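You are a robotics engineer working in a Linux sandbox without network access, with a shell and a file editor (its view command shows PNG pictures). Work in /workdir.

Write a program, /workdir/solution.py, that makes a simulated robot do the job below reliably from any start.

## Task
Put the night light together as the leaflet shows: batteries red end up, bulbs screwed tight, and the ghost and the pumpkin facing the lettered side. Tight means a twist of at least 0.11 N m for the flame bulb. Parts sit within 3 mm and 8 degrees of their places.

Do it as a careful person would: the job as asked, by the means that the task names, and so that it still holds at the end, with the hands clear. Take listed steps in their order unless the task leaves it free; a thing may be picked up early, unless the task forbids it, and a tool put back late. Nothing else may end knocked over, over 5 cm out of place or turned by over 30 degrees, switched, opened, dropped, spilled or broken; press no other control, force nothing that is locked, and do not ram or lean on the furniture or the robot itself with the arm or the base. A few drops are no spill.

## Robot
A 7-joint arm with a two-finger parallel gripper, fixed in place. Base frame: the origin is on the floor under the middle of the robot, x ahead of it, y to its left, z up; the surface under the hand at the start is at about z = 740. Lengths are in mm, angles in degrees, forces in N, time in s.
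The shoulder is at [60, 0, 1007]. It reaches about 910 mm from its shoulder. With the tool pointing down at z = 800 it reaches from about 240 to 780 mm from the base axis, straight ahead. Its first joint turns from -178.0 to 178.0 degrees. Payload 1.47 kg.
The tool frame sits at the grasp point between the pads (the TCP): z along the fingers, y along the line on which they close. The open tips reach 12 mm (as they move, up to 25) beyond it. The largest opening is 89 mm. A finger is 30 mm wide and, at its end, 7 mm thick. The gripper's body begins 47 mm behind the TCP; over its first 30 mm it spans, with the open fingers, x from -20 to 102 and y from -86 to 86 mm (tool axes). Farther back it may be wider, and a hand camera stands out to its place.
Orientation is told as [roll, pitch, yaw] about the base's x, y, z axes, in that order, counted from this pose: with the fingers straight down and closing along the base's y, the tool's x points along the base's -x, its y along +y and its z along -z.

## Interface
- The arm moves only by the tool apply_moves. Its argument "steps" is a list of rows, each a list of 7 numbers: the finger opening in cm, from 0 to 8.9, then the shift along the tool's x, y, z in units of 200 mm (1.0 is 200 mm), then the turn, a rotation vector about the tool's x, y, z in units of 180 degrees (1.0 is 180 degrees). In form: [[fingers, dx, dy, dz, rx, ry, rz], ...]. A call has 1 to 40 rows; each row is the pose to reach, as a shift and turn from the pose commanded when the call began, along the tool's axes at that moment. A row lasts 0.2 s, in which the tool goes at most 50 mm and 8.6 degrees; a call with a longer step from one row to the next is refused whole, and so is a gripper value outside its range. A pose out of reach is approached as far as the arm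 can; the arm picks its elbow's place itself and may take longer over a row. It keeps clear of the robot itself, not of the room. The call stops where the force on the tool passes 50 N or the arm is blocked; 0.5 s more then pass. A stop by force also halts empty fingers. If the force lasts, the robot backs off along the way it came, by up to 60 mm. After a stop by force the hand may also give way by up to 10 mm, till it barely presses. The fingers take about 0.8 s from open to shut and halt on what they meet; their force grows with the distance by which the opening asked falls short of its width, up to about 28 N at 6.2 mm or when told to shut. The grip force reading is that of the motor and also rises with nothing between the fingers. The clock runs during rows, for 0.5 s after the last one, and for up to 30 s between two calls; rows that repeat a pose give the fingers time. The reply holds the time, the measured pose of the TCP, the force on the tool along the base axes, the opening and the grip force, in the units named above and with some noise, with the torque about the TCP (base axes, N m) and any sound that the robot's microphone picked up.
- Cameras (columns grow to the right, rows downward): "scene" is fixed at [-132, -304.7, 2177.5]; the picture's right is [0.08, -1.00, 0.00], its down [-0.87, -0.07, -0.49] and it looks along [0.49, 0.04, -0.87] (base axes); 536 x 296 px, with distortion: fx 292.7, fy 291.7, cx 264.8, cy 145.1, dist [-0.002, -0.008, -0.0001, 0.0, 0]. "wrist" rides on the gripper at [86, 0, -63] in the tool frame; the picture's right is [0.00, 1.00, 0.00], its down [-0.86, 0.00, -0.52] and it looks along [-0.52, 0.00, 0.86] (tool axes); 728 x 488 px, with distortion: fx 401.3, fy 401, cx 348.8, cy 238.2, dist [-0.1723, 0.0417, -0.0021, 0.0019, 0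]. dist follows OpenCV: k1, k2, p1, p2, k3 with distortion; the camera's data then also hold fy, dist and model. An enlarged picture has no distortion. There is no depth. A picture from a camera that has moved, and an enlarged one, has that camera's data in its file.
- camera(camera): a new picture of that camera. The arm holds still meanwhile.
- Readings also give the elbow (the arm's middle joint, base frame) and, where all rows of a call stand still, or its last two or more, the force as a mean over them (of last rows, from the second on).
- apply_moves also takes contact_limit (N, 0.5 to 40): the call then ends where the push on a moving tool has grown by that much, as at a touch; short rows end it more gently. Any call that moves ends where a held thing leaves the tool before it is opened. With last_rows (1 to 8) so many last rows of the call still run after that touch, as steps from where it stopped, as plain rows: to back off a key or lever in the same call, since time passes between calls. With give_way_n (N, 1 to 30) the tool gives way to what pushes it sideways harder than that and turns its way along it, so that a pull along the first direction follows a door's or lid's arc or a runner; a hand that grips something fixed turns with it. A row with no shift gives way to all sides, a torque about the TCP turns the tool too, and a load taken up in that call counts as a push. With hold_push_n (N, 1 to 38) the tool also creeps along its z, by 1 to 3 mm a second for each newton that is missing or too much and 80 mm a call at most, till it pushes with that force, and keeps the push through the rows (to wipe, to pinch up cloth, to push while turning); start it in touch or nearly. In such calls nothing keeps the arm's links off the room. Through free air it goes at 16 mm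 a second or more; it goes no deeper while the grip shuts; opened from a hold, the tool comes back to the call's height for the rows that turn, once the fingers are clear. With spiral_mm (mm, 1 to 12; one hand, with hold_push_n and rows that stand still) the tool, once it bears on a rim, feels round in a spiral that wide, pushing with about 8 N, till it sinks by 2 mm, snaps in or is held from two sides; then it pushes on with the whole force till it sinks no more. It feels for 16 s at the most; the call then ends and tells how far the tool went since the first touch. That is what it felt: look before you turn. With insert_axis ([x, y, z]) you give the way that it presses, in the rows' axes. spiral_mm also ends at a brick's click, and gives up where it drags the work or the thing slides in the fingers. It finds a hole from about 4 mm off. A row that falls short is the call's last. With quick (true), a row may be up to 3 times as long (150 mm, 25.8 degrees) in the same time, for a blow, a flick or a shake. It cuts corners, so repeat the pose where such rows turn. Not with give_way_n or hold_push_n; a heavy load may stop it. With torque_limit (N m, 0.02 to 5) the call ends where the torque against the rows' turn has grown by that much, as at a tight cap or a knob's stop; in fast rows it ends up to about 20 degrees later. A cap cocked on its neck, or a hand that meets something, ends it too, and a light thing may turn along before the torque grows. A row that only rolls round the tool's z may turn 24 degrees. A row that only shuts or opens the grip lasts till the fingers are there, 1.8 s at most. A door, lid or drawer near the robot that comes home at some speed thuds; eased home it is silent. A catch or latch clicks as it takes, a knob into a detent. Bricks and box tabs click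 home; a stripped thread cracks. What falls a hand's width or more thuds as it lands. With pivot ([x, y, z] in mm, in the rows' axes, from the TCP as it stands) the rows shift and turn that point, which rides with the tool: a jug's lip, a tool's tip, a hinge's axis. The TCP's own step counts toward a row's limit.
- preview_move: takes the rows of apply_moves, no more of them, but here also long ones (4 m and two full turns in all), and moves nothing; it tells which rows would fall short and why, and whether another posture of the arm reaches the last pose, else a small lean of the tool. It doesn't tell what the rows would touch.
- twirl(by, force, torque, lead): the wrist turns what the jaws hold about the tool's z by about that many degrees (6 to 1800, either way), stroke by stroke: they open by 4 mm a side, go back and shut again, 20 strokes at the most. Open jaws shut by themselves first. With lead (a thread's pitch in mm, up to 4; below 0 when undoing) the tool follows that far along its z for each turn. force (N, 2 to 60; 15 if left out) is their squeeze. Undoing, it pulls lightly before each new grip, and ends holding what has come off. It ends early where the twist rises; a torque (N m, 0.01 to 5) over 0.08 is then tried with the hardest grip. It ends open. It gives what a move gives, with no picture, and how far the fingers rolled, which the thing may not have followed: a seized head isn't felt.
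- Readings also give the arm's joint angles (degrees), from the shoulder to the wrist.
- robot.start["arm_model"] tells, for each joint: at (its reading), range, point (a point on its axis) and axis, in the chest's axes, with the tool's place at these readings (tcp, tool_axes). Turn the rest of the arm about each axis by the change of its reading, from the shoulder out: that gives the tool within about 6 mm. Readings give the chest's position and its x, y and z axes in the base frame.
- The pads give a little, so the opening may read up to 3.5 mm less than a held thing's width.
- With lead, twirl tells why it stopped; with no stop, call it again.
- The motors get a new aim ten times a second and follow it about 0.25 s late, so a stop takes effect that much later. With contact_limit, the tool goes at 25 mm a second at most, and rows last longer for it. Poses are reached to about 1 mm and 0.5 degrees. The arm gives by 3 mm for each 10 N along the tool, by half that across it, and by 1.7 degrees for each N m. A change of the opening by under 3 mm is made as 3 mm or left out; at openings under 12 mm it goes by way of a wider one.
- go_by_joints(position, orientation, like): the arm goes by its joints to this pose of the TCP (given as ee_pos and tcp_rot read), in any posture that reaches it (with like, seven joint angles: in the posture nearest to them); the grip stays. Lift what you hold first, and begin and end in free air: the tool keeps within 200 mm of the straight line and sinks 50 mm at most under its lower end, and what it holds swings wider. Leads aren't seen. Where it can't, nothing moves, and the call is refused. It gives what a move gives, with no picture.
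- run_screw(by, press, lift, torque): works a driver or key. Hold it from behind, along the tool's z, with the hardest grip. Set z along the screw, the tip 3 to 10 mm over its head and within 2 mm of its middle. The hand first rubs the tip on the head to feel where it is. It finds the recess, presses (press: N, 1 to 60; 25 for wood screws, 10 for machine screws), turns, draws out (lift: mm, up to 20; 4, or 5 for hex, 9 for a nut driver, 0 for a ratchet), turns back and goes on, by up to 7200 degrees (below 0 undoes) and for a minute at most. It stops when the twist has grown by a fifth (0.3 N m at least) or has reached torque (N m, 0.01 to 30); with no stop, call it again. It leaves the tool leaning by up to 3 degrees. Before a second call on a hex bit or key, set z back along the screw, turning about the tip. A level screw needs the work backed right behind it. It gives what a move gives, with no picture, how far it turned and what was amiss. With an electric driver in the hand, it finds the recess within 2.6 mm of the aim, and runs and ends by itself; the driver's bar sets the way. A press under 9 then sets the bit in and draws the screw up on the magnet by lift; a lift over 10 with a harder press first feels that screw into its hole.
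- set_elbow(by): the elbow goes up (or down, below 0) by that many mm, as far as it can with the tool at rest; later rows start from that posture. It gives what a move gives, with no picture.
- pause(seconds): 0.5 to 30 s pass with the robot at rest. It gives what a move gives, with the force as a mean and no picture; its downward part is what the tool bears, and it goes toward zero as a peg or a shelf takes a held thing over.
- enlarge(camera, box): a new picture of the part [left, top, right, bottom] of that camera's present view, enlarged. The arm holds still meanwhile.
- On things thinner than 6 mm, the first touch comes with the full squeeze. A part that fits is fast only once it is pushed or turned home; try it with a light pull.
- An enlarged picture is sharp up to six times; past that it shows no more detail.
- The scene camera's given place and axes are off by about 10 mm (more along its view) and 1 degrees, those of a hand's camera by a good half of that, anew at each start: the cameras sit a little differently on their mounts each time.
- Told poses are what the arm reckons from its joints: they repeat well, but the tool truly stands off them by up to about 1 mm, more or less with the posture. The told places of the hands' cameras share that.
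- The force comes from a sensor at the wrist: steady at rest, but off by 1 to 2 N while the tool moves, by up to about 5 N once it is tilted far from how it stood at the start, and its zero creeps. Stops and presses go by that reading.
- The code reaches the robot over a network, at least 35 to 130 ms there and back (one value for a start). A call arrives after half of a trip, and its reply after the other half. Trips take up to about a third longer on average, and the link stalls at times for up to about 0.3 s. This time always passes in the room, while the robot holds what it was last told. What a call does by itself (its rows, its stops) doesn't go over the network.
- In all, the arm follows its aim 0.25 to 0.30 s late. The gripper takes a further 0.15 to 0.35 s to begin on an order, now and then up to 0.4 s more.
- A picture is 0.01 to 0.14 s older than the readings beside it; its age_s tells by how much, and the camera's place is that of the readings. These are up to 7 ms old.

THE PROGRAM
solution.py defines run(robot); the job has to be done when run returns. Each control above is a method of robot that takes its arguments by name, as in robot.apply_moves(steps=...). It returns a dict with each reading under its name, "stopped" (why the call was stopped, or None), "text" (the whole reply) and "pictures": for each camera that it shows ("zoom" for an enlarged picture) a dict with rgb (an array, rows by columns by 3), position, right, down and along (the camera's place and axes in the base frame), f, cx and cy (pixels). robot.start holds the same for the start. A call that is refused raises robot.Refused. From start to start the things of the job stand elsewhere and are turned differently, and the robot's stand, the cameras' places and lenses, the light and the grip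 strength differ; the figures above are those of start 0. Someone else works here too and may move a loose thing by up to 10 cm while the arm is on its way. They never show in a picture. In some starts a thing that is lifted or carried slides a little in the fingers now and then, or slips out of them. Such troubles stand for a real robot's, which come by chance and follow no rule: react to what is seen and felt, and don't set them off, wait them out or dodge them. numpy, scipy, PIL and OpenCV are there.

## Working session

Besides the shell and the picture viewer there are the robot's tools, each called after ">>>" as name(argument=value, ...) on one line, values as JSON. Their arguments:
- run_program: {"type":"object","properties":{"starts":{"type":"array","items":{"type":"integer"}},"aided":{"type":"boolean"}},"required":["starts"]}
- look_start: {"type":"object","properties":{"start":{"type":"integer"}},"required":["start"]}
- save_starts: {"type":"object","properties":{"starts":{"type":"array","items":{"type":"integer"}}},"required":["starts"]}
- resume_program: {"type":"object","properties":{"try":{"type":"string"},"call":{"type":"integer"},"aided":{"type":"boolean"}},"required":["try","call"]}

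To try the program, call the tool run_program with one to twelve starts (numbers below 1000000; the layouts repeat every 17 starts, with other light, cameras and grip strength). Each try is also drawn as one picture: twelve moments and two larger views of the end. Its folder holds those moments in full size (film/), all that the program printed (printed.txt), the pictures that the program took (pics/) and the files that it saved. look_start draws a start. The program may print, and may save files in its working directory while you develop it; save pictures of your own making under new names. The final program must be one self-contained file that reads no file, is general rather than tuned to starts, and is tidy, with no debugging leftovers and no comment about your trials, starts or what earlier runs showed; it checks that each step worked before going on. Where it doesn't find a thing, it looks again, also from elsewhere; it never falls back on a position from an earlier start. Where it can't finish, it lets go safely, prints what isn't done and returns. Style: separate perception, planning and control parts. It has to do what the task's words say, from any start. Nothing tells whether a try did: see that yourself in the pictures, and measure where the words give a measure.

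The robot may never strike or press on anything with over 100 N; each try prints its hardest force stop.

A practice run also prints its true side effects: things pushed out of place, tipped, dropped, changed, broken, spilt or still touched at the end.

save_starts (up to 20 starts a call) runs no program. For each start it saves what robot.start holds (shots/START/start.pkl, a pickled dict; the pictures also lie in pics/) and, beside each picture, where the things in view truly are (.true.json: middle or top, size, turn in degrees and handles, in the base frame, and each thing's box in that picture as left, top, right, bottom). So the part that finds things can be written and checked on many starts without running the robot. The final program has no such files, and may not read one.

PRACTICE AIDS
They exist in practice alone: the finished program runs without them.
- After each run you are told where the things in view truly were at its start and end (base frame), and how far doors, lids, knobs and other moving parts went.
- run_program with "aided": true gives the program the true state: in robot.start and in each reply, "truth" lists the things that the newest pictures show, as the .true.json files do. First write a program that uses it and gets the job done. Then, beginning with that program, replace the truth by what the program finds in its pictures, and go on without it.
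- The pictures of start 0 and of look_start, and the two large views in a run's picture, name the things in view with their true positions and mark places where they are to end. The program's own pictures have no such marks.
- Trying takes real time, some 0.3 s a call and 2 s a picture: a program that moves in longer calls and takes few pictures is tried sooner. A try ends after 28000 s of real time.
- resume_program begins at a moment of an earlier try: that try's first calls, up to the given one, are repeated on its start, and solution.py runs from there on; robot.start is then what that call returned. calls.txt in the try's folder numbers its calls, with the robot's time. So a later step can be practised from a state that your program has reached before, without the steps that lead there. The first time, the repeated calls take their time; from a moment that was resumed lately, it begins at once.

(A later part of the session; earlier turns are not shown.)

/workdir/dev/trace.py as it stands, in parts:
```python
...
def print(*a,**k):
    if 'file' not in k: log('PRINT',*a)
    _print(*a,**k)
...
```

>>> run_program(starts=[2000,2001,2002,2003,2004,2005,2006,2007,2008,2009,2010,2011])

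```text
start 2000: the program ran to its end; ended at 1113 s after 403 calls; force stops 0; side effects: none; picture: runs/032_start2000/film.png
truly, at the start (base frame, mm): candle stand middle [448.0, 352.0, 809.0], turned -53.0 degrees; drip collar middle [380.0, 250.0, 755.0], turned -124.0 degrees; battery middle [544.0, 433.0, 747.0], turned 137.0 degrees; drip collar middle [168.0, 441.0, 755.0], turned 38.0 degrees; drip collar middle [304.0, 634.0, 754.0], turned -120.0 degrees; battery middle [142.0, 610.0, 765.0], turned 138.0 degrees; ghost shade middle [785.0, 54.0, 776.0], turned 53.0 degrees; pumpkin shade middle [496.0, 100.0, 774.0], turned 75.0 degrees; candy corn shade middle [641.0, 1.0, 777.0], turned -134.0 degrees; flame bulb middle [473.0, 194.0, 761.0], turned -6.0 degrees; flame bulb middle [810.0, 169.0, 755.0], turned 16.0 degrees; flame bulb middle [725.0, -95.0, 755.0], turned 180.0 degrees; lamp board middle [431.0, 275.0, 751.0], turned -45.0 degrees; night light leaflet middle [613.0, 546.0, 873.0], turned -53.0 degrees
truly, at the end (base frame, mm): candle stand middle [449.0, 352.0, 809.0], turned -53.0 degrees; drip collar middle [401.0, 416.0, 795.0], turned -117.0 degrees; drip collar middle [497.0, 288.0, 795.0], turned -20.0 degrees; drip collar middle [449.0, 352.0, 820.0], turned -141.0 degrees; ghost shade middle [402.0, 416.0, 890.0], turned -53.0 degrees; pumpkin shade middle [449.0, 351.0, 913.0], turned -54.0 degrees; candy corn shade middle [498.0, 287.0, 891.0], turned -95.0 degrees; flame bulb middle [497.0, 288.0, 866.0], turned -48.0 degrees; flame bulb middle [449.0, 352.0, 891.0], turned -109.0 degrees; lamp board middle [431.0, 275.0, 751.0], turned -45.0 degrees; night light leaflet middle [613.0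, 546.0, 873.0], turned -53.0 degrees
battery, middle tube: the fingers missed the battery
The night light is put together.

start 2001: the program ran to its end; ended at 1036 s after 373 calls; force stops 0; side effects: none; picture: runs/032_start2001/film.png
truly, at the start (base frame, mm): candle stand middle [529.0, 404.0, 809.0], turned 128.0 degrees; drip collar middle [360.0, 323.0, 755.0], turned 153.0 degrees; battery middle [242.0, 388.0, 771.0], turned -7.0 degrees; drip collar middle [227.0, 524.0, 755.0], turned -51.0 degrees; battery middle [194.0, 665.0, 765.0], turned 152.0 degrees; drip collar middle [127.0, 494.0, 755.0], turned -66.0 degrees; battery middle [102.0, 589.0, 765.0], turned -33.0 degrees; ghost shade middle [801.0, 151.0, 776.0], turned 118.0 degrees; pumpkin shade middle [517.0, 138.0, 774.0], turned 101.0 degrees; candy corn shade middle [687.0, 179.0, 777.0], turned 133.0 degrees; flame bulb middle [672.0, 292.0, 761.0], turned -43.0 degrees; flame bulb middle [742.0, 224.0, 761.0], turned -63.0 degrees; flame bulb middle [886.0, 119.0, 761.0], turned 38.0 degrees; lamp board middle [474.0, 310.0, 751.0], turned -44.0 degrees
truly, at the end (base frame, mm): candle stand middle [529.0, 404.0, 809.0], turned 128.0 degrees; drip collar middle [578.0, 341.0, 795.0], turned 130.0 degrees; drip collar middle [529.0, 405.0, 820.0], turned -88.0 degrees; drip collar middle [479.0, 468.0, 795.0], turned -104.0 degrees; ghost shade middle [578.0, 341.0, 890.0], turned 127.0 degrees; pumpkin shade middle [528.0, 404.0, 913.0], turned 128.0 degrees; candy corn shade middle [480.0, 467.0, 891.0], turned 156.0 degrees; flame bulb middle [578.0, 341.0, 866.0], turned -77.0 degrees; flame bulb middle [480.0, 467.0, 866.0], turned -20.0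 degrees; flame bulb middle [529.0, 404.0, 891.0], turned -64.0 degrees; lamp board middle [475.0, 310.0, 751.0], turned -44.0 degrees; night light leaflet middle [710.0, 507.0, 873.0], turned -42.0 degrees
corn, right tube: the corn wasn't where it had been seen
The night light is put together.

start 2002: the program ran to its end; ended at 987 s after 384 calls; force stops 0; side effects: none; picture: runs/032_start2002/film.png
truly, at the start (base frame, mm): candle stand middle [505.0, 320.0, 809.0], turned 152.0 degrees; drip collar middle [341.0, 303.0, 755.0], turned -19.0 degrees; battery middle [329.0, 425.0, 771.0], turned 31.0 degrees; drip collar middle [157.0, 445.0, 755.0], turned 41.0 degrees; battery middle [219.0, 589.0, 771.0], turned 55.0 degrees; drip collar middle [186.0, 366.0, 755.0], turned 28.0 degrees; battery middle [356.0, 512.0, 771.0], turned 81.0 degrees; ghost shade middle [789.0, 163.0, 773.0], turned -103.0 degrees; pumpkin shade middle [588.0, 59.0, 774.0], turned 16.0 degrees; candy corn shade middle [833.0, 82.0, 777.0], turned 74.0 degrees; flame bulb middle [528.0, 1.0, 761.0], turned -119.0 degrees; flame bulb middle [744.0, -2.0, 761.0], turned 1.0 degrees; flame bulb middle [725.0, -88.0, 761.0], turned -49.0 degrees; lamp board middle [463.0, 232.0, 751.0], turned -45.0 degrees; night light leaflet middle [670.0, 504.0, 873.0], turned -40.0 degrees
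truly, at the end (base frame, mm): candle stand middle [506.0, 320.0, 809.0], turned 152.0 degrees; drip collar middle [436.0, 357.0, 795.0], turned -47.0 degrees; drip collar middle [577.0, 283.0, 795.0], turned -16.0 degrees; drip collar middle [506.0, 320.0, 820.0], turned 0.0 degrees; ghost shade middle [576.0, 282.0, 890.0], turned 152.0 degrees; pumpkin shade middle [506.0, 320.0, 913.0], turned 152.0 degrees; candy corn shade middle [434.0, 357.0, 891.0], turned 108.0 degrees; flame bulb middle [576.0, 282.0, 866.0], turned -67.0 degrees; flame bulb middle [506.0, 320.0, 891.0], turned 128.0 degrees; flame bulb middle [435.0, 357.0, 866.0], turned 144.0 degrees; lamp board middle [463.0, 232.0, 751.0], turned -45.0 degrees; night light leaflet middle [670.0, 504.0, 873.0], turned -40.0 degrees
truly, parts that move: brown carton back bottom flap turns from 90 (shut) to 0 (open) degrees: 0 at the start, 0 to 0 on the way, 0 at the end; brown carton back wall turns from 90 (shut) to 0 (open) degrees: 178 at the start, 178 to 178 on the way, 178 at the end
collar, middle tube: the fingers missed the collar
collar, middle tube: the collar wasn't where it had been seen
The night light is put together.

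start 2003: the program ran to its end; ended at 1214 s after 468 calls; force stops 0; side effects: none; picture: runs/032_start2003/film.png
truly, at the start (base frame, mm): candle stand middle [624.0, 278.0, 809.0], turned 118.0 degrees; drip collar middle [410.0, 381.0, 755.0], turned 177.0 degrees; battery middle [391.0, 253.0, 771.0], turned 46.0 degrees; drip collar middle [332.0, 421.0, 755.0], turned -43.0 degrees; battery middle [502.0, 531.0, 747.0], turned 135.0 degrees; ghost shade middle [881.0, 118.0, 776.0], turned -139.0 degrees; pumpkin shade middle [514.0, 127.0, 774.0], turned 26.0 degrees; candy corn shade middle [713.0, 58.0, 777.0], turned -180.0 degrees; flame bulb middle [633.0, 95.0, 761.0], turned 79.0 degrees; flame bulb middle [753.0, -117.0, 761.0], turned 11.0 degrees; flame bulb middle [663.0, 3.0, 761.0], turned -55.0 degrees; lamp board middle [542.0, 229.0, 751.0], turned -43.0 degrees; night light leaflet middle [768.0, 458.0, 873.0], turned -46.0 degrees
truly, at the end (base frame, mm): candle stand middle [624.0, 278.0, 809.0], turned 118.0 degrees; drip collar middle [663.0, 207.0, 795.0], turned 141.0 degrees; drip collar middle [587.0, 349.0, 795.0], turned -61.0 degrees; drip collar middle [625.0, 278.0, 820.0], turned 57.0 degrees; ghost shade middle [661.0, 208.0, 890.0], turned 116.0 degrees; pumpkin shade middle [625.0, 279.0, 913.0], turned 118.0 degrees; candy corn shade middle [588.0, 349.0, 891.0], turned -137.0 degrees; flame bulb middle [587.0, 349.0, 866.0], turned 148.0 degrees; flame bulb middle [624.0, 278.0, 891.0], turned -84.0 degrees; flame bulb middle [662.0, 207.0, 866.0], turned -87.0 degrees; lamp board middle [542.0, 229.0, 751.0], turned -43.0 degrees
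truly, parts that move: brown carton left bottom flap turns from 90 (shut) to 0 (open) degrees: 0 at the start, 0 to 0 on the way, 0 at the end
bulb, middle tube: the fingers missed the bulb
bulb, middle tube: the bulb wasn't where it had been seen
ghost, left tube: the ghost is turned by -14 degrees
The night light is put together.

start 2004: the program ran to its end; ended at 1009 s after 372 calls; force stops 0; side effects: none; picture: runs/032_start2004/film.png
truly, at the start (base frame, mm): candle stand middle [459.0, -210.0, 809.0], turned -90.0 degrees; drip collar middle [328.0, -242.0, 755.0], turned 99.0 degrees; battery middle [594.0, -125.0, 747.0], turned -92.0 degrees; drip collar middle [350.0, 98.0, 755.0], turned 2.0 degrees; battery middle [513.0, 190.0, 771.0], turned -6.0 degrees; drip collar middle [297.0, 183.0, 755.0], turned -23.0 degrees; battery middle [546.0, 138.0, 771.0], turned -19.0 degrees; ghost shade middle [396.0, -635.0, 776.0], turned 165.0 degrees; pumpkin shade middle [292.0, -351.0, 774.0], turned -63.0 degrees; candy corn shade middle [278.0, -588.0, 777.0], turned -49.0 degrees; flame bulb middle [491.0, -442.0, 761.0], turned -31.0 degrees; flame bulb middle [344.0, -539.0, 761.0], turned 76.0 degrees; lamp board middle [399.0, -210.0, 751.0], turned -90.0 degrees
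truly, at the end (base frame, mm): candle stand middle [459.0, -209.0, 809.0], turned -90.0 degrees; drip collar middle [459.0, -129.0, 795.0], turned 145.0 degrees; drip collar middle [459.0, -288.0, 795.0], turned -68.0 degrees; drip collar middle [459.0, -209.0, 820.0], turned -98.0 degrees; ghost shade middle [459.0, -129.0, 890.0], turned -91.0 degrees; pumpkin shade middle [460.0, -209.0, 914.0], turned -91.0 degrees; candy corn shade middle [459.0, -289.0, 891.0], turned -3.0 degrees; flame bulb middle [459.0, -289.0, 866.0], turned -125.0 degrees; flame bulb middle [459.0, -209.0, 891.0], turned 84.0 degrees; flame bulb middle [459.0, -129.0, 866.0], turned 33.0 degrees; lamp board middle [399.0, -210.0, 751.0], turned -90.0 degrees; night light leaflet middle [737.0, -229.0, 873.0], turned -101.0 degrees
The night light is put together.

start 2005: the program ran to its end; ended at 987 s after 371 calls; force stops 0; side effects: none; picture: runs/032_start2005/film.png
truly, at the start (base frame, mm): candle stand middle [367.0, 424.0, 809.0], turned -45.0 degrees; drip collar middle [189.0, 419.0, 755.0], turned 22.0 degrees; battery middle [361.0, 569.0, 771.0], turned -169.0 degrees; drip collar middle [66.0, 475.0, 755.0], turned 158.0 degrees; battery middle [175.0, 692.0, 771.0], turned -32.0 degrees; drip collar middle [154.0, 786.0, 754.0], turned 137.0 degrees; battery middle [168.0, 600.0, 771.0], turned -68.0 degrees; ghost shade middle [590.0, 233.0, 776.0], turned 74.0 degrees; pumpkin shade middle [271.0, 320.0, 774.0], turned 0.0 degrees; candy corn shade middle [540.0, 103.0, 777.0], turned -169.0 degrees; flame bulb middle [534.0, 272.0, 761.0], turned 152.0 degrees; flame bulb middle [671.0, 48.0, 755.0], turned 43.0 degrees; flame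 bulb middle [726.0, 261.0, 753.0], turned 1.0 degrees; lamp board middle [325.0, 381.0, 751.0], turned -45.0 degrees; night light leaflet middle [499.0, 614.0, 873.0], turned -43.0 degrees
truly, at the end (base frame, mm): candle stand middle [367.0, 423.0, 809.0], turned -45.0 degrees; drip collar middle [423.0, 366.0, 795.0], turned -8.0 degrees; drip collar middle [311.0, 480.0, 795.0], turned 133.0 degrees; drip collar middle [366.0, 423.0, 820.0], turned -5.0 degrees; ghost shade middle [311.0, 481.0, 890.0], turned -45.0 degrees; pumpkin shade middle [367.0, 424.0, 913.0], turned -45.0 degrees; candy corn shade middle [423.0, 365.0, 891.0], turned -125.0 degrees; flame bulb middle [311.0, 480.0, 866.0], turned 149.0 degrees; flame bulb middle [423.0, 366.0, 866.0], turned -29.0 degrees; flame bulb middle [367.0, 423.0, 891.0], turned -26.0 degrees; lamp board middle [325.0, 381.0, 751.0], turned -45.0 degrees; night light leaflet middle [499.0, 614.0, 873.0], turned -43.0 degrees
The night light is put together.

start 2006: the program ran to its end; ended at 901 s after 337 calls; force stops 0; side effects: none; picture: runs/032_start2006/film.png
truly, at the start (base frame, mm): candle stand middle [561.0, 163.0, 809.0], turned -132.0 degrees; drip collar middle [448.0, 263.0, 755.0], turned -138.0 degrees; battery middle [527.0, 275.0, 771.0], turned 43.0 degrees; drip collar middle [177.0, 385.0, 755.0], turned 27.0 degrees; battery middle [131.0, 462.0, 765.0], turned -69.0 degrees; battery middle [223.0, 346.0, 771.0], turned 40.0 degrees; ghost shade middle [675.0, -131.0, 776.0], turned 50.0 degrees; pumpkin shade middle [584.0, 327.0, 774.0], turned 124.0 degrees; candy corn shade middle [837.0, 4.0, 777.0], turned -122.0 degrees; flame bulb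 middle [562.0, 34.0, 761.0], turned -66.0 degrees; flame bulb middle [853.0, 148.0, 753.0], turned 35.0 degrees; flame bulb middle [761.0, -118.0, 761.0], turned -177.0 degrees; lamp board middle [501.0, 204.0, 751.0], turned -45.0 degrees
truly, at the end (base frame, mm): candle stand middle [561.0, 163.0, 809.0], turned -132.0 degrees; drip collar middle [507.0, 104.0, 795.0], turned 179.0 degrees; drip collar middle [561.0, 164.0, 820.0], turned -27.0 degrees; drip collar middle [614.0, 222.0, 795.0], turned 100.0 degrees; ghost shade middle [615.0, 222.0, 890.0], turned -133.0 degrees; pumpkin shade middle [560.0, 164.0, 913.0], turned -131.0 degrees; candy corn shade middle [506.0, 104.0, 891.0], turned -103.0 degrees; flame bulb middle [615.0, 222.0, 866.0], turned 159.0 degrees; flame bulb middle [561.0, 163.0, 891.0], turned 62.0 degrees; flame bulb middle [507.0, 104.0, 866.0], turned -44.0 degrees; lamp board middle [501.0, 204.0, 751.0], turned -45.0 degrees; night light leaflet middle [698.0, 478.0, 873.0], turned -42.0 degrees
truly, parts that move: brown carton left bottom flap turns from 90 (shut) to 0 (open) degrees: 0 at the start, 0 to 0 on the way, 0 at the end; brown carton front bottom flap turns from 90 (shut) to 0 (open) degrees: 0 at the start, 0 to 0 on the way, 0 at the end; brown carton back bottom flap turns from 90 (shut) to 0 (open) degrees: 0 at the start, 0 to 0 on the way, 0 at the end
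The night light is put together.

start 2007: the program ran to its end; ended at 1017 s after 391 calls; force stops 0; side effects: none; picture: runs/032_start2007/film.png
truly, at the start (base frame, mm): candle stand middle [564.0, 317.0, 809.0], turned -28.0 degrees; drip collar middle [412.0, 265.0, 755.0], turned -167.0 degrees; battery middle [295.0, 292.0, 771.0], turned 1.0 degrees; drip collar middle [373.0, 589.0, 755.0], turned -29.0 degrees; battery middle [280.0, 423.0, 771.0], turned 50.0 degrees; drip collar middle [222.0, 527.0, 755.0], turned -107.0 degrees; battery middle [158.0, 455.0, 771.0], turned -116.0 degrees; ghost shade middle [911.0, -88.0, 770.0], turned -112.0 degrees; pumpkin shade middle [535.0, 101.0, 774.0], turned 64.0 degrees; candy corn shade middle [611.0, -28.0, 777.0], turned -135.0 degrees; flame bulb middle [689.0, 98.0, 761.0], turned -5.0 degrees; flame bulb middle [679.0, -44.0, 761.0], turned 66.0 degrees; flame bulb middle [820.0, 134.0, 761.0], turned -79.0 degrees; lamp board middle [515.0, 236.0, 751.0], turned -46.0 degrees
truly, at the end (base frame, mm): candle stand middle [563.0, 317.0, 809.0], turned -28.0 degrees; drip collar middle [564.0, 318.0, 820.0], turned -166.0 degrees; drip collar middle [634.0, 280.0, 795.0], turned -77.0 degrees; drip collar middle [493.0, 356.0, 795.0], turned -129.0 degrees; ghost shade middle [493.0, 355.0, 890.0], turned -29.0 degrees; pumpkin shade middle [563.0, 317.0, 913.0], turned -28.0 degrees; candy corn shade middle [634.0, 279.0, 891.0], turned -102.0 degrees; flame bulb middle [634.0, 279.0, 866.0], turned -83.0 degrees; flame bulb middle [493.0, 355.0, 866.0], turned 122.0 degrees; flame bulb middle [563.0, 317.0, 891.0], turned -101.0 degrees; lamp board middle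 [515.0, 236.0, 751.0], turned -46.0 degrees; night light leaflet middle [709.0, 478.0, 873.0], turned -45.0 degrees
The night light is put together.

start 2008: the program ran to its end; ended at 960 s after 351 calls; force stops 0; side effects: none; picture: runs/032_start2008/film.png
truly, at the start (base frame, mm): candle stand middle [359.0, 189.0, 809.0], turned -60.0 degrees; drip collar middle [361.0, 368.0, 755.0], turned 55.0 degrees; battery middle [235.0, 335.0, 771.0], turned 48.0 degrees; drip collar middle [149.0, 407.0, 755.0], turned 28.0 degrees; battery middle [5.0, 489.0, 765.0], turned 134.0 degrees; drip collar middle [262.0, 662.0, 755.0], turned 127.0 degrees; battery middle [300.0, 482.0, 771.0], turned 88.0 degrees; ghost shade middle [740.0, 175.0, 776.0], turned -133.0 degrees; pumpkin shade middle [535.0, 331.0, 774.0], turned -50.0 degrees; candy corn shade middle [714.0, -37.0, 777.0], turned 151.0 degrees; flame bulb middle [640.0, 252.0, 761.0], turned -173.0 degrees; flame bulb middle [740.0, 62.0, 761.0], turned -117.0 degrees; flame bulb middle [672.0, 103.0, 761.0], turned -63.0 degrees; lamp board middle [431.0, 275.0, 751.0], turned -45.0 degrees
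truly, at the end (base frame, mm): candle stand middle [358.0, 189.0, 809.0], turned -61.0 degrees; drip collar middle [358.0, 189.0, 820.0], turned 21.0 degrees; drip collar middle [398.0, 120.0, 795.0], turned -17.0 degrees; drip collar middle [319.0, 259.0, 795.0], turned 110.0 degrees; ghost shade middle [319.0, 259.0, 890.0], turned -60.0 degrees; pumpkin shade middle [358.0, 189.0, 913.0], turned -59.0 degrees; candy corn shade middle [398.0, 120.0, 891.0], turned 165.0 degrees; flame bulb middle [398.0, 119.0, 866.0], turned -52.0 degrees; flame bulb middle [358.0, 189.0, 891.0], turned 76.0 degrees; flame bulb middle [319.0, 258.0, 866.0], turned 123.0 degrees; lamp board middle [431.0, 275.0, 751.0], turned -45.0 degrees
The night light is put together.

start 2009: the program ran to its end; ended at 968 s after 347 calls; force stops 0; side effects: none; picture: runs/032_start2009/film.png
truly, at the start (base frame, mm): candle stand middle [515.0, -144.0, 809.0], turned -88.0 degrees; drip collar middle [353.0, -144.0, 755.0], turned 29.0 degrees; battery middle [353.0, -276.0, 771.0], turned 176.0 degrees; battery middle [559.0, 54.0, 771.0], turned 4.0 degrees; drip collar middle [539.0, 167.0, 755.0], turned -57.0 degrees; battery middle [444.0, 134.0, 771.0], turned 28.0 degrees; ghost shade middle [284.0, -691.0, 770.0], turned 31.0 degrees; pumpkin shade middle [421.0, -409.0, 774.0], turned 80.0 degrees; candy corn shade middle [517.0, -583.0, 777.0], turned -110.0 degrees; flame bulb middle [301.0, -307.0, 761.0], turned -142.0 degrees; lamp board middle [402.0, -205.0, 751.0], turned -90.0 degrees; night light leaflet middle [695.0, -135.0, 873.0], turned -94.0 degrees
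truly, at the end (base frame, mm): candle stand middle [516.0, -144.0, 809.0], turned -88.0 degrees; drip collar middle [519.0, -224.0, 795.0], turned 26.0 degrees; drip collar middle [516.0, -144.0, 820.0], turned 106.0 degrees; drip collar middle [514.0, -64.0, 795.0], turned -101.0 degrees; ghost shade middle [513.0, -64.0, 890.0], turned -89.0 degrees; pumpkin shade middle [515.0, -144.0, 913.0], turned -88.0 degrees; candy corn shade middle [518.0, -223.0, 891.0], turned -78.0 degrees; flame bulb middle [518.0, -224.0, 866.0], turned 21.0 degrees; flame bulb middle [516.0, -144.0, 891.0], turned 54.0 degrees; flame bulb middle [513.0, -64.0, 866.0], turned 6.0 degrees; night light leaflet middle [695.0, -135.0, 873.0], turned -94.0 degrees; lamp board middle [402.0, -205.0, 751.0], turned -90.0 degrees
truly, parts that move: brown carton left bottom flap turns from 90 (shut) to 0 (open) degrees: 0 at the start, 0 to 0 on the way, 0 at the end
bulb, left tube: the bulb wasn't where it had been seen
The night light is put together.

start 2010: the program ran to its end; ended at 1060 s after 391 calls; force stops 0; side effects: none; picture: runs/032_start2010/film.png
truly, at the start (base frame, mm): candle stand middle [538.0, -147.0, 809.0], turned 100.0 degrees; drip collar middle [375.0, -124.0, 755.0], turned -178.0 degrees; battery middle [622.0, 30.0, 765.0], turned -152.0 degrees; drip collar middle [332.0, 129.0, 755.0], turned 80.0 degrees; battery middle [645.0, 177.0, 747.0], turned -90.0 degrees; drip collar middle [415.0, 263.0, 755.0], turned 159.0 degrees; battery middle [336.0, 255.0, 771.0], turned -103.0 degrees; ghost shade middle [413.0, -423.0, 776.0], turned 126.0 degrees; pumpkin shade middle [363.0, -208.0, 774.0], turned 92.0 degrees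; candy corn shade middle [592.0, -435.0, 777.0], turned 158.0 degrees; flame bulb middle [455.0, -330.0, 761.0], turned 37.0 degrees; flame bulb middle [631.0, -508.0, 755.0], turned -153.0 degrees; flame bulb middle [586.0, -577.0, 761.0], turned -158.0 degrees; lamp board middle [449.0, -160.0, 751.0], turned -90.0 degrees
truly, at the end (base frame, mm): candle stand middle [538.0, -146.0, 809.0], turned 100.0 degrees; drip collar middle [525.0, -66.0, 795.0], turned -138.0 degrees; drip collar middle [538.0, -146.0, 820.0], turned 43.0 degrees; drip collar middle [551.0, -224.0, 795.0], turned 78.0 degrees; ghost shade middle [551.0, -225.0, 890.0], turned 99.0 degrees; pumpkin shade middle [538.0, -146.0, 913.0], turned 100.0 degrees; candy corn shade middle [525.0, -67.0, 891.0], turned -177.0 degrees; flame bulb middle [552.0, -225.0, 866.0], turned -110.0 degrees; flame bulb middle [538.0, -146.0, 891.0], turned 174.0 degrees; flame bulb middle [524.0, -67.0, 866.0], turned 65.0 degrees; lamp board middle [449.0, -160.0, 751.0], turned -90.0 degrees; night light leaflet middle [756.0, -232.0, 873.0], turned -89.0 degrees
bulb, middle tube: the fingers missed the bulb
The night light is put together.

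start 2011: the program ran to its end; ended at 929 s after 344 calls; force stops 0; side effects: none; picture: runs/032_start2011/film.png
truly, at the start (base frame, mm): candle stand middle [509.0, -110.0, 809.0], turned -90.0 degrees; drip collar middle [388.0, 98.0, 755.0], turned 58.0 degrees; battery middle [575.0, 91.0, 771.0], turned -115.0 degrees; drip collar middle [593.0, 269.0, 755.0], turned 125.0 degrees; battery middle [457.0, 157.0, 771.0], turned 137.0 degrees; drip collar middle [355.0, 275.0, 755.0], turned 165.0 degrees; battery middle [389.0, 345.0, 765.0], turned -80.0 degrees; ghost shade middle [433.0, -369.0, 776.0], turned 59.0 degrees; pumpkin shade middle [414.0, -164.0, 774.0], turned -30.0 degrees; candy corn shade middle [554.0, -427.0, 777.0], turned -54.0 degrees; flame bulb middle [486.0, -278.0, 761.0], turned 7.0 degrees; flame bulb middle [634.0, -529.0, 755.0], turned 108.0 degrees; lamp board middle [449.0, -110.0, 751.0], turned -90.0 degrees; night light leaflet middle [778.0, -76.0, 873.0], turned -90.0 degrees
truly, at the end (base frame, mm): candle stand middle [509.0, -109.0, 809.0], turned -90.0 degrees; drip collar middle [509.0, -109.0, 820.0], turned 28.0 degrees; drip collar middle [510.0, -190.0, 795.0], turned 33.0 degrees; drip collar middle [509.0, -29.0, 795.0], turned 148.0 degrees; ghost shade middle [510.0, -30.0, 890.0], turned -90.0 degrees; pumpkin shade middle [510.0, -109.0, 913.0], turned -91.0 degrees; candy corn shade middle [510.0, -190.0, 891.0], turned -38.0 degrees; flame bulb middle [509.0, -109.0, 891.0], turned 27.0 degrees; flame bulb middle [509.0, -189.0, 866.0], turned -103.0 degrees; flame bulb middle [509.0, -29.0, 866.0], turned 33.0 degrees; lamp board middle [449.0, -110.0, 751.0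], turned -90.0 degrees; night light leaflet middle [778.0, -76.0, 873.0], turned -90.0 degrees
The night light is put together.
```

```bash
cd /workdir; cmp solution.py runs/032_start2000/solution.py && cmp solution.py /tmp/solution_clean_v3.py && echo "same file as run"; grep -nE "open\(|pickle|truth|/workdir|imread|imwrite" solution.py; for d in runs/032_*; do echo "$d twirls: $(grep -c twirl $d/calls.txt) | $(tr '\n' '|' < $d/printed.txt)"; done
python3 - <<'EOF'
import cv2,glob,numpy as np
ims=[]
for d in sorted(glob.glob('/workdir/runs/032_*')):
    f=sorted(glob.glob(d+'/pics/*zoom.png'),key=lambda f:int(f.split('/')[-1].split('_')[0]))
    row=[cv2.resize(cv2.imread(x),(243,163),interpolation=cv2.INTER_AREA) for x in f[-3:]]
    im=np.hstack(row); cv2.putText(im,d[-4:],(4,20),0,.7,(0,255,255),2); ims.append(im)
cv2.imwrite('/tmp/ends.png',np.vstack([np.hstack(ims[i:i+2]) for i in range(0,12,2)]))
EOF
```

```text
same file as run
runs/032_start2000 twirls: 6 | battery, middle tube: the fingers missed the battery|The night light is put together.|
runs/032_start2001 twirls: 6 | corn, right tube: the corn wasn't where it had been seen|The night light is put together.|
runs/032_start2002 twirls: 5 | collar, middle tube: the fingers missed the collar|collar, middle tube: the collar wasn't where it had been seen|The night light is put together.|
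runs/032_start2003 twirls: 6 | bulb, middle tube: the fingers missed the bulb|bulb, middle tube: the bulb wasn't where it had been seen|ghost, left tube: the ghost is turned by -14 degrees|The night light is put together.|
runs/032_start2004 twirls: 6 | The night light is put together.|
runs/032_start2005 twirls: 6 | The night light is put together.|
runs/032_start2006 twirls: 5 | The night light is put together.|
runs/032_start2007 twirls: 3 | The night light is put together.|
runs/032_start2008 twirls: 5 | The night light is put together.|
runs/032_start2009 twirls: 6 | bulb, left tube: the bulb wasn't where it had been seen|The night light is put together.|
runs/032_start2010 twirls: 6 | bulb, middle tube: the fingers missed the bulb|The night light is put together.|
runs/032_start2011 twirls: 6 | The night light is put together.|
```

View /workdir/runs/032_start2003/film.png

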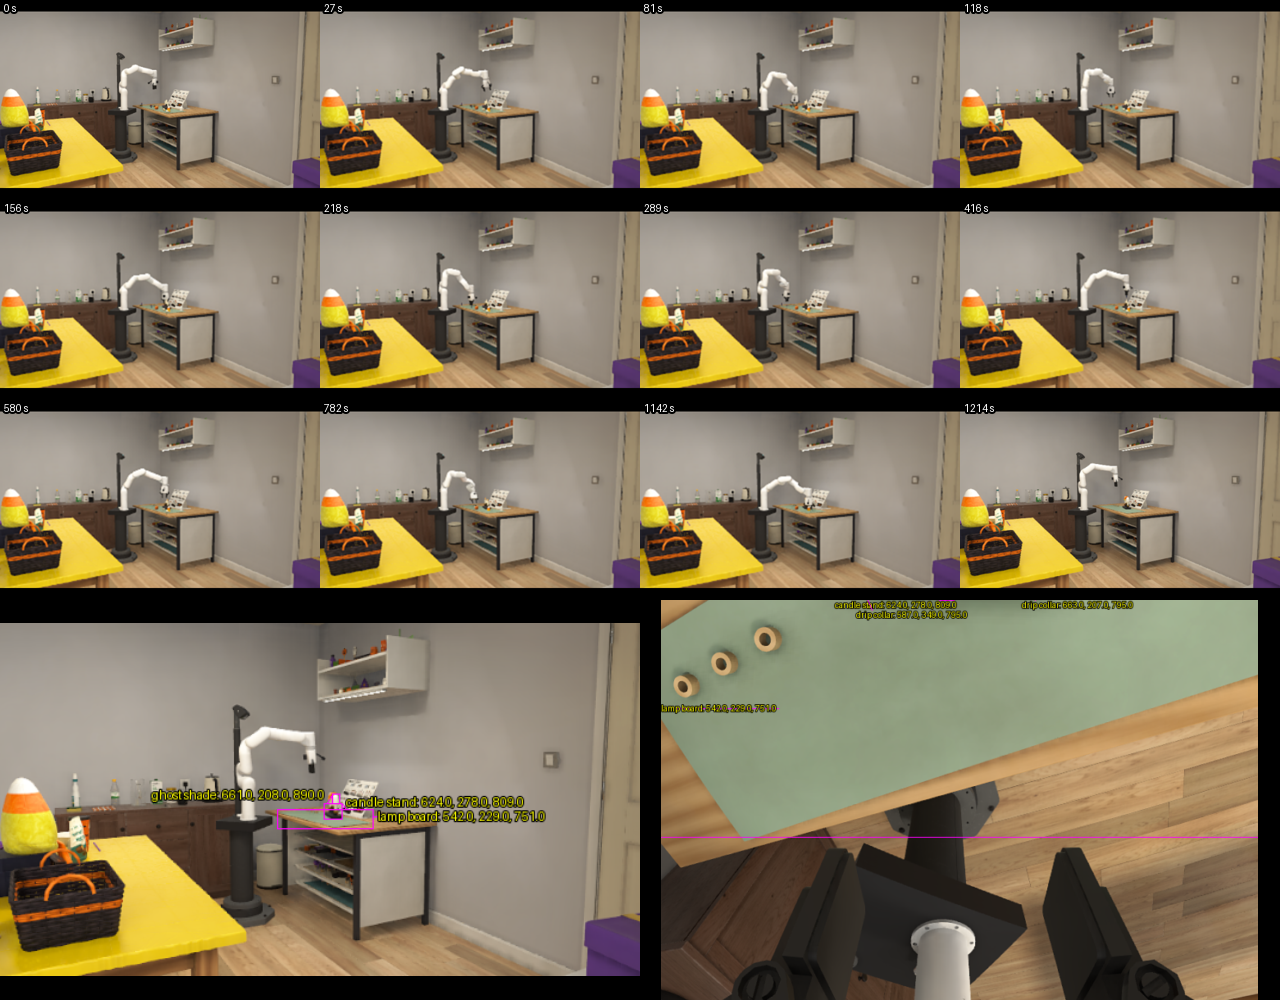

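View /tmp/ends.png

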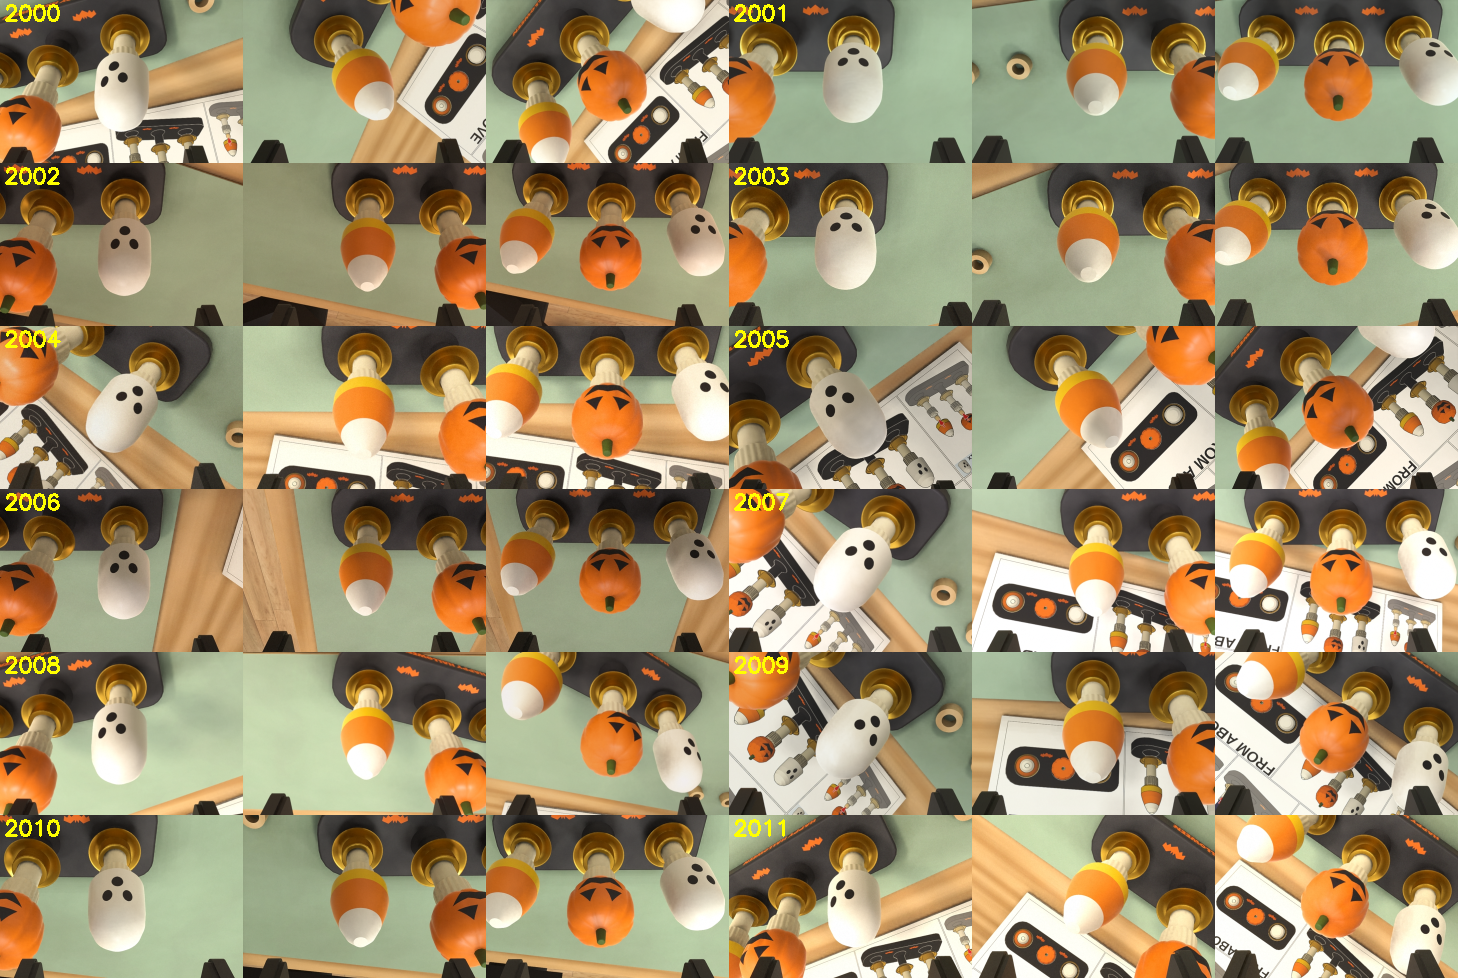

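```bash
cd /workdir; python3 - <<'EOF'
import cv2,glob,numpy as np
# the last enlarged picture before each try's first bulb is screwed is not enough to see all batteries: show each battery check
for d in sorted(glob.glob('/workdir/runs/032_*'))[:1]:
    print([f.split('/')[-1] for f in sorted(glob.glob(d+'/pics/*zoom.png'),key=lambda f:int(f.split('/')[-1].split('_')[0]))])
rows=[]
for d in sorted(glob.glob('/workdir/runs/032_*')):
    f=sorted(glob.glob(d+'/pics/*zoom.png'),key=lambda f:int(f.split('/')[-1].split('_')[0]))
    row=[cv2.resize(cv2.imread(x),(186,125),interpolation=cv2.INTER_AREA) for x in f[6:14]]
    im=np.hstack(row); cv2.putText(im,d[-4:],(4,20),0,.7,(0,255,255),2); rows.append(im)
cv2.imwrite('/tmp/batt.png',np.vstack(rows))
EOF
```

```text
['055_zoom.png', '064_zoom.png', '080_zoom.png', '090_zoom.png', '104_zoom.png', '112_zoom.png', '127_zoom.png', '134_zoom.png', '148_zoom.png', '155_zoom.png', '212_zoom.png', '219_zoom.png', '239_zoom.png', '248_zoom.png', '257_zoom.png', '275_zoom.png', '287_zoom.png', '296_zoom.png', '305_zoom.png', '338_zoom.png', '348_zoom.png', '358_zoom.png', '361_zoom.png', '364_zoom.png', '383_zoom.png', '389_zoom.png', '406_zoom.png', '412_zoom.png', '416_zoom.png', '420_zoom.png', '423_zoom.png', '438_zoom.png', '444_zoom.png', '446_zoom.png', '448_zoom.png', '450_zoom.png']
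```

View /tmp/batt.png

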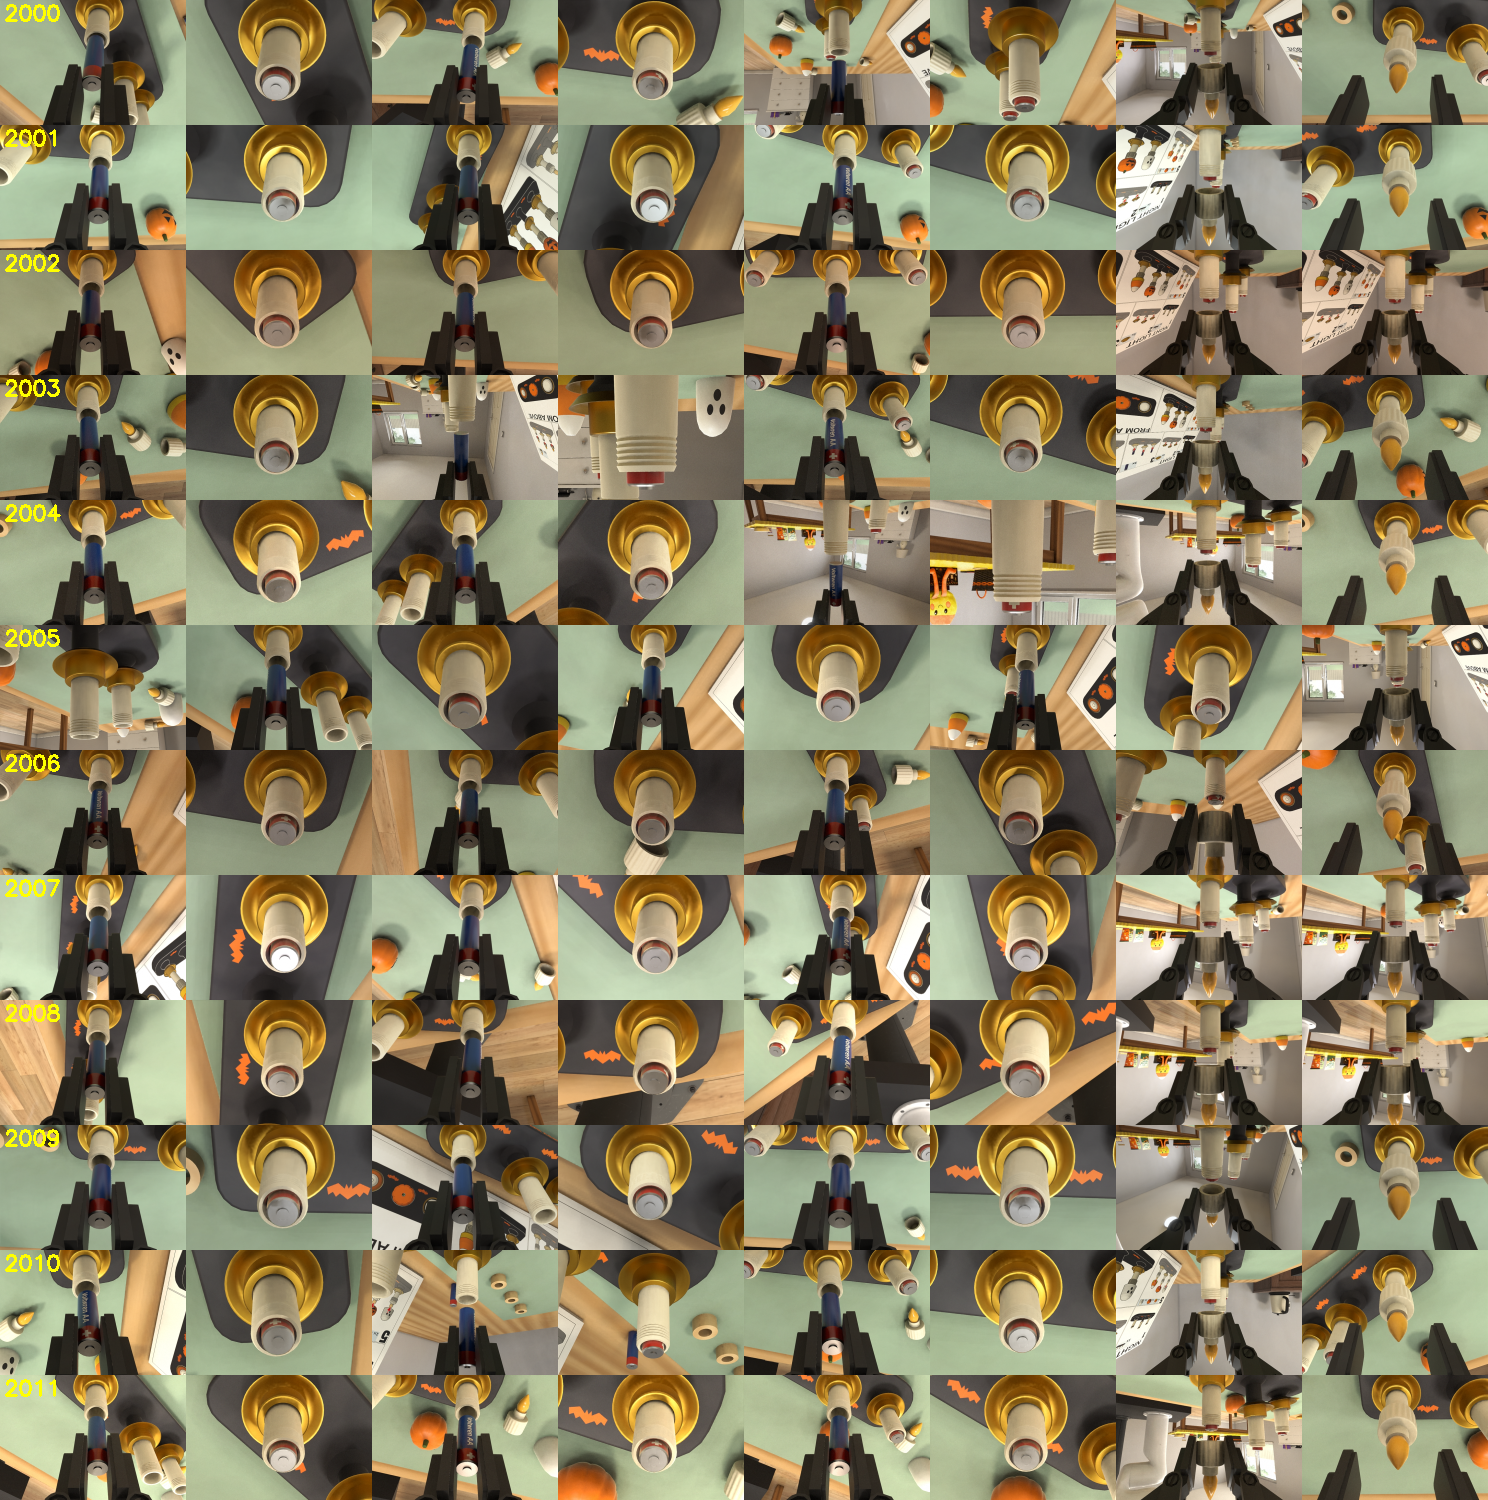

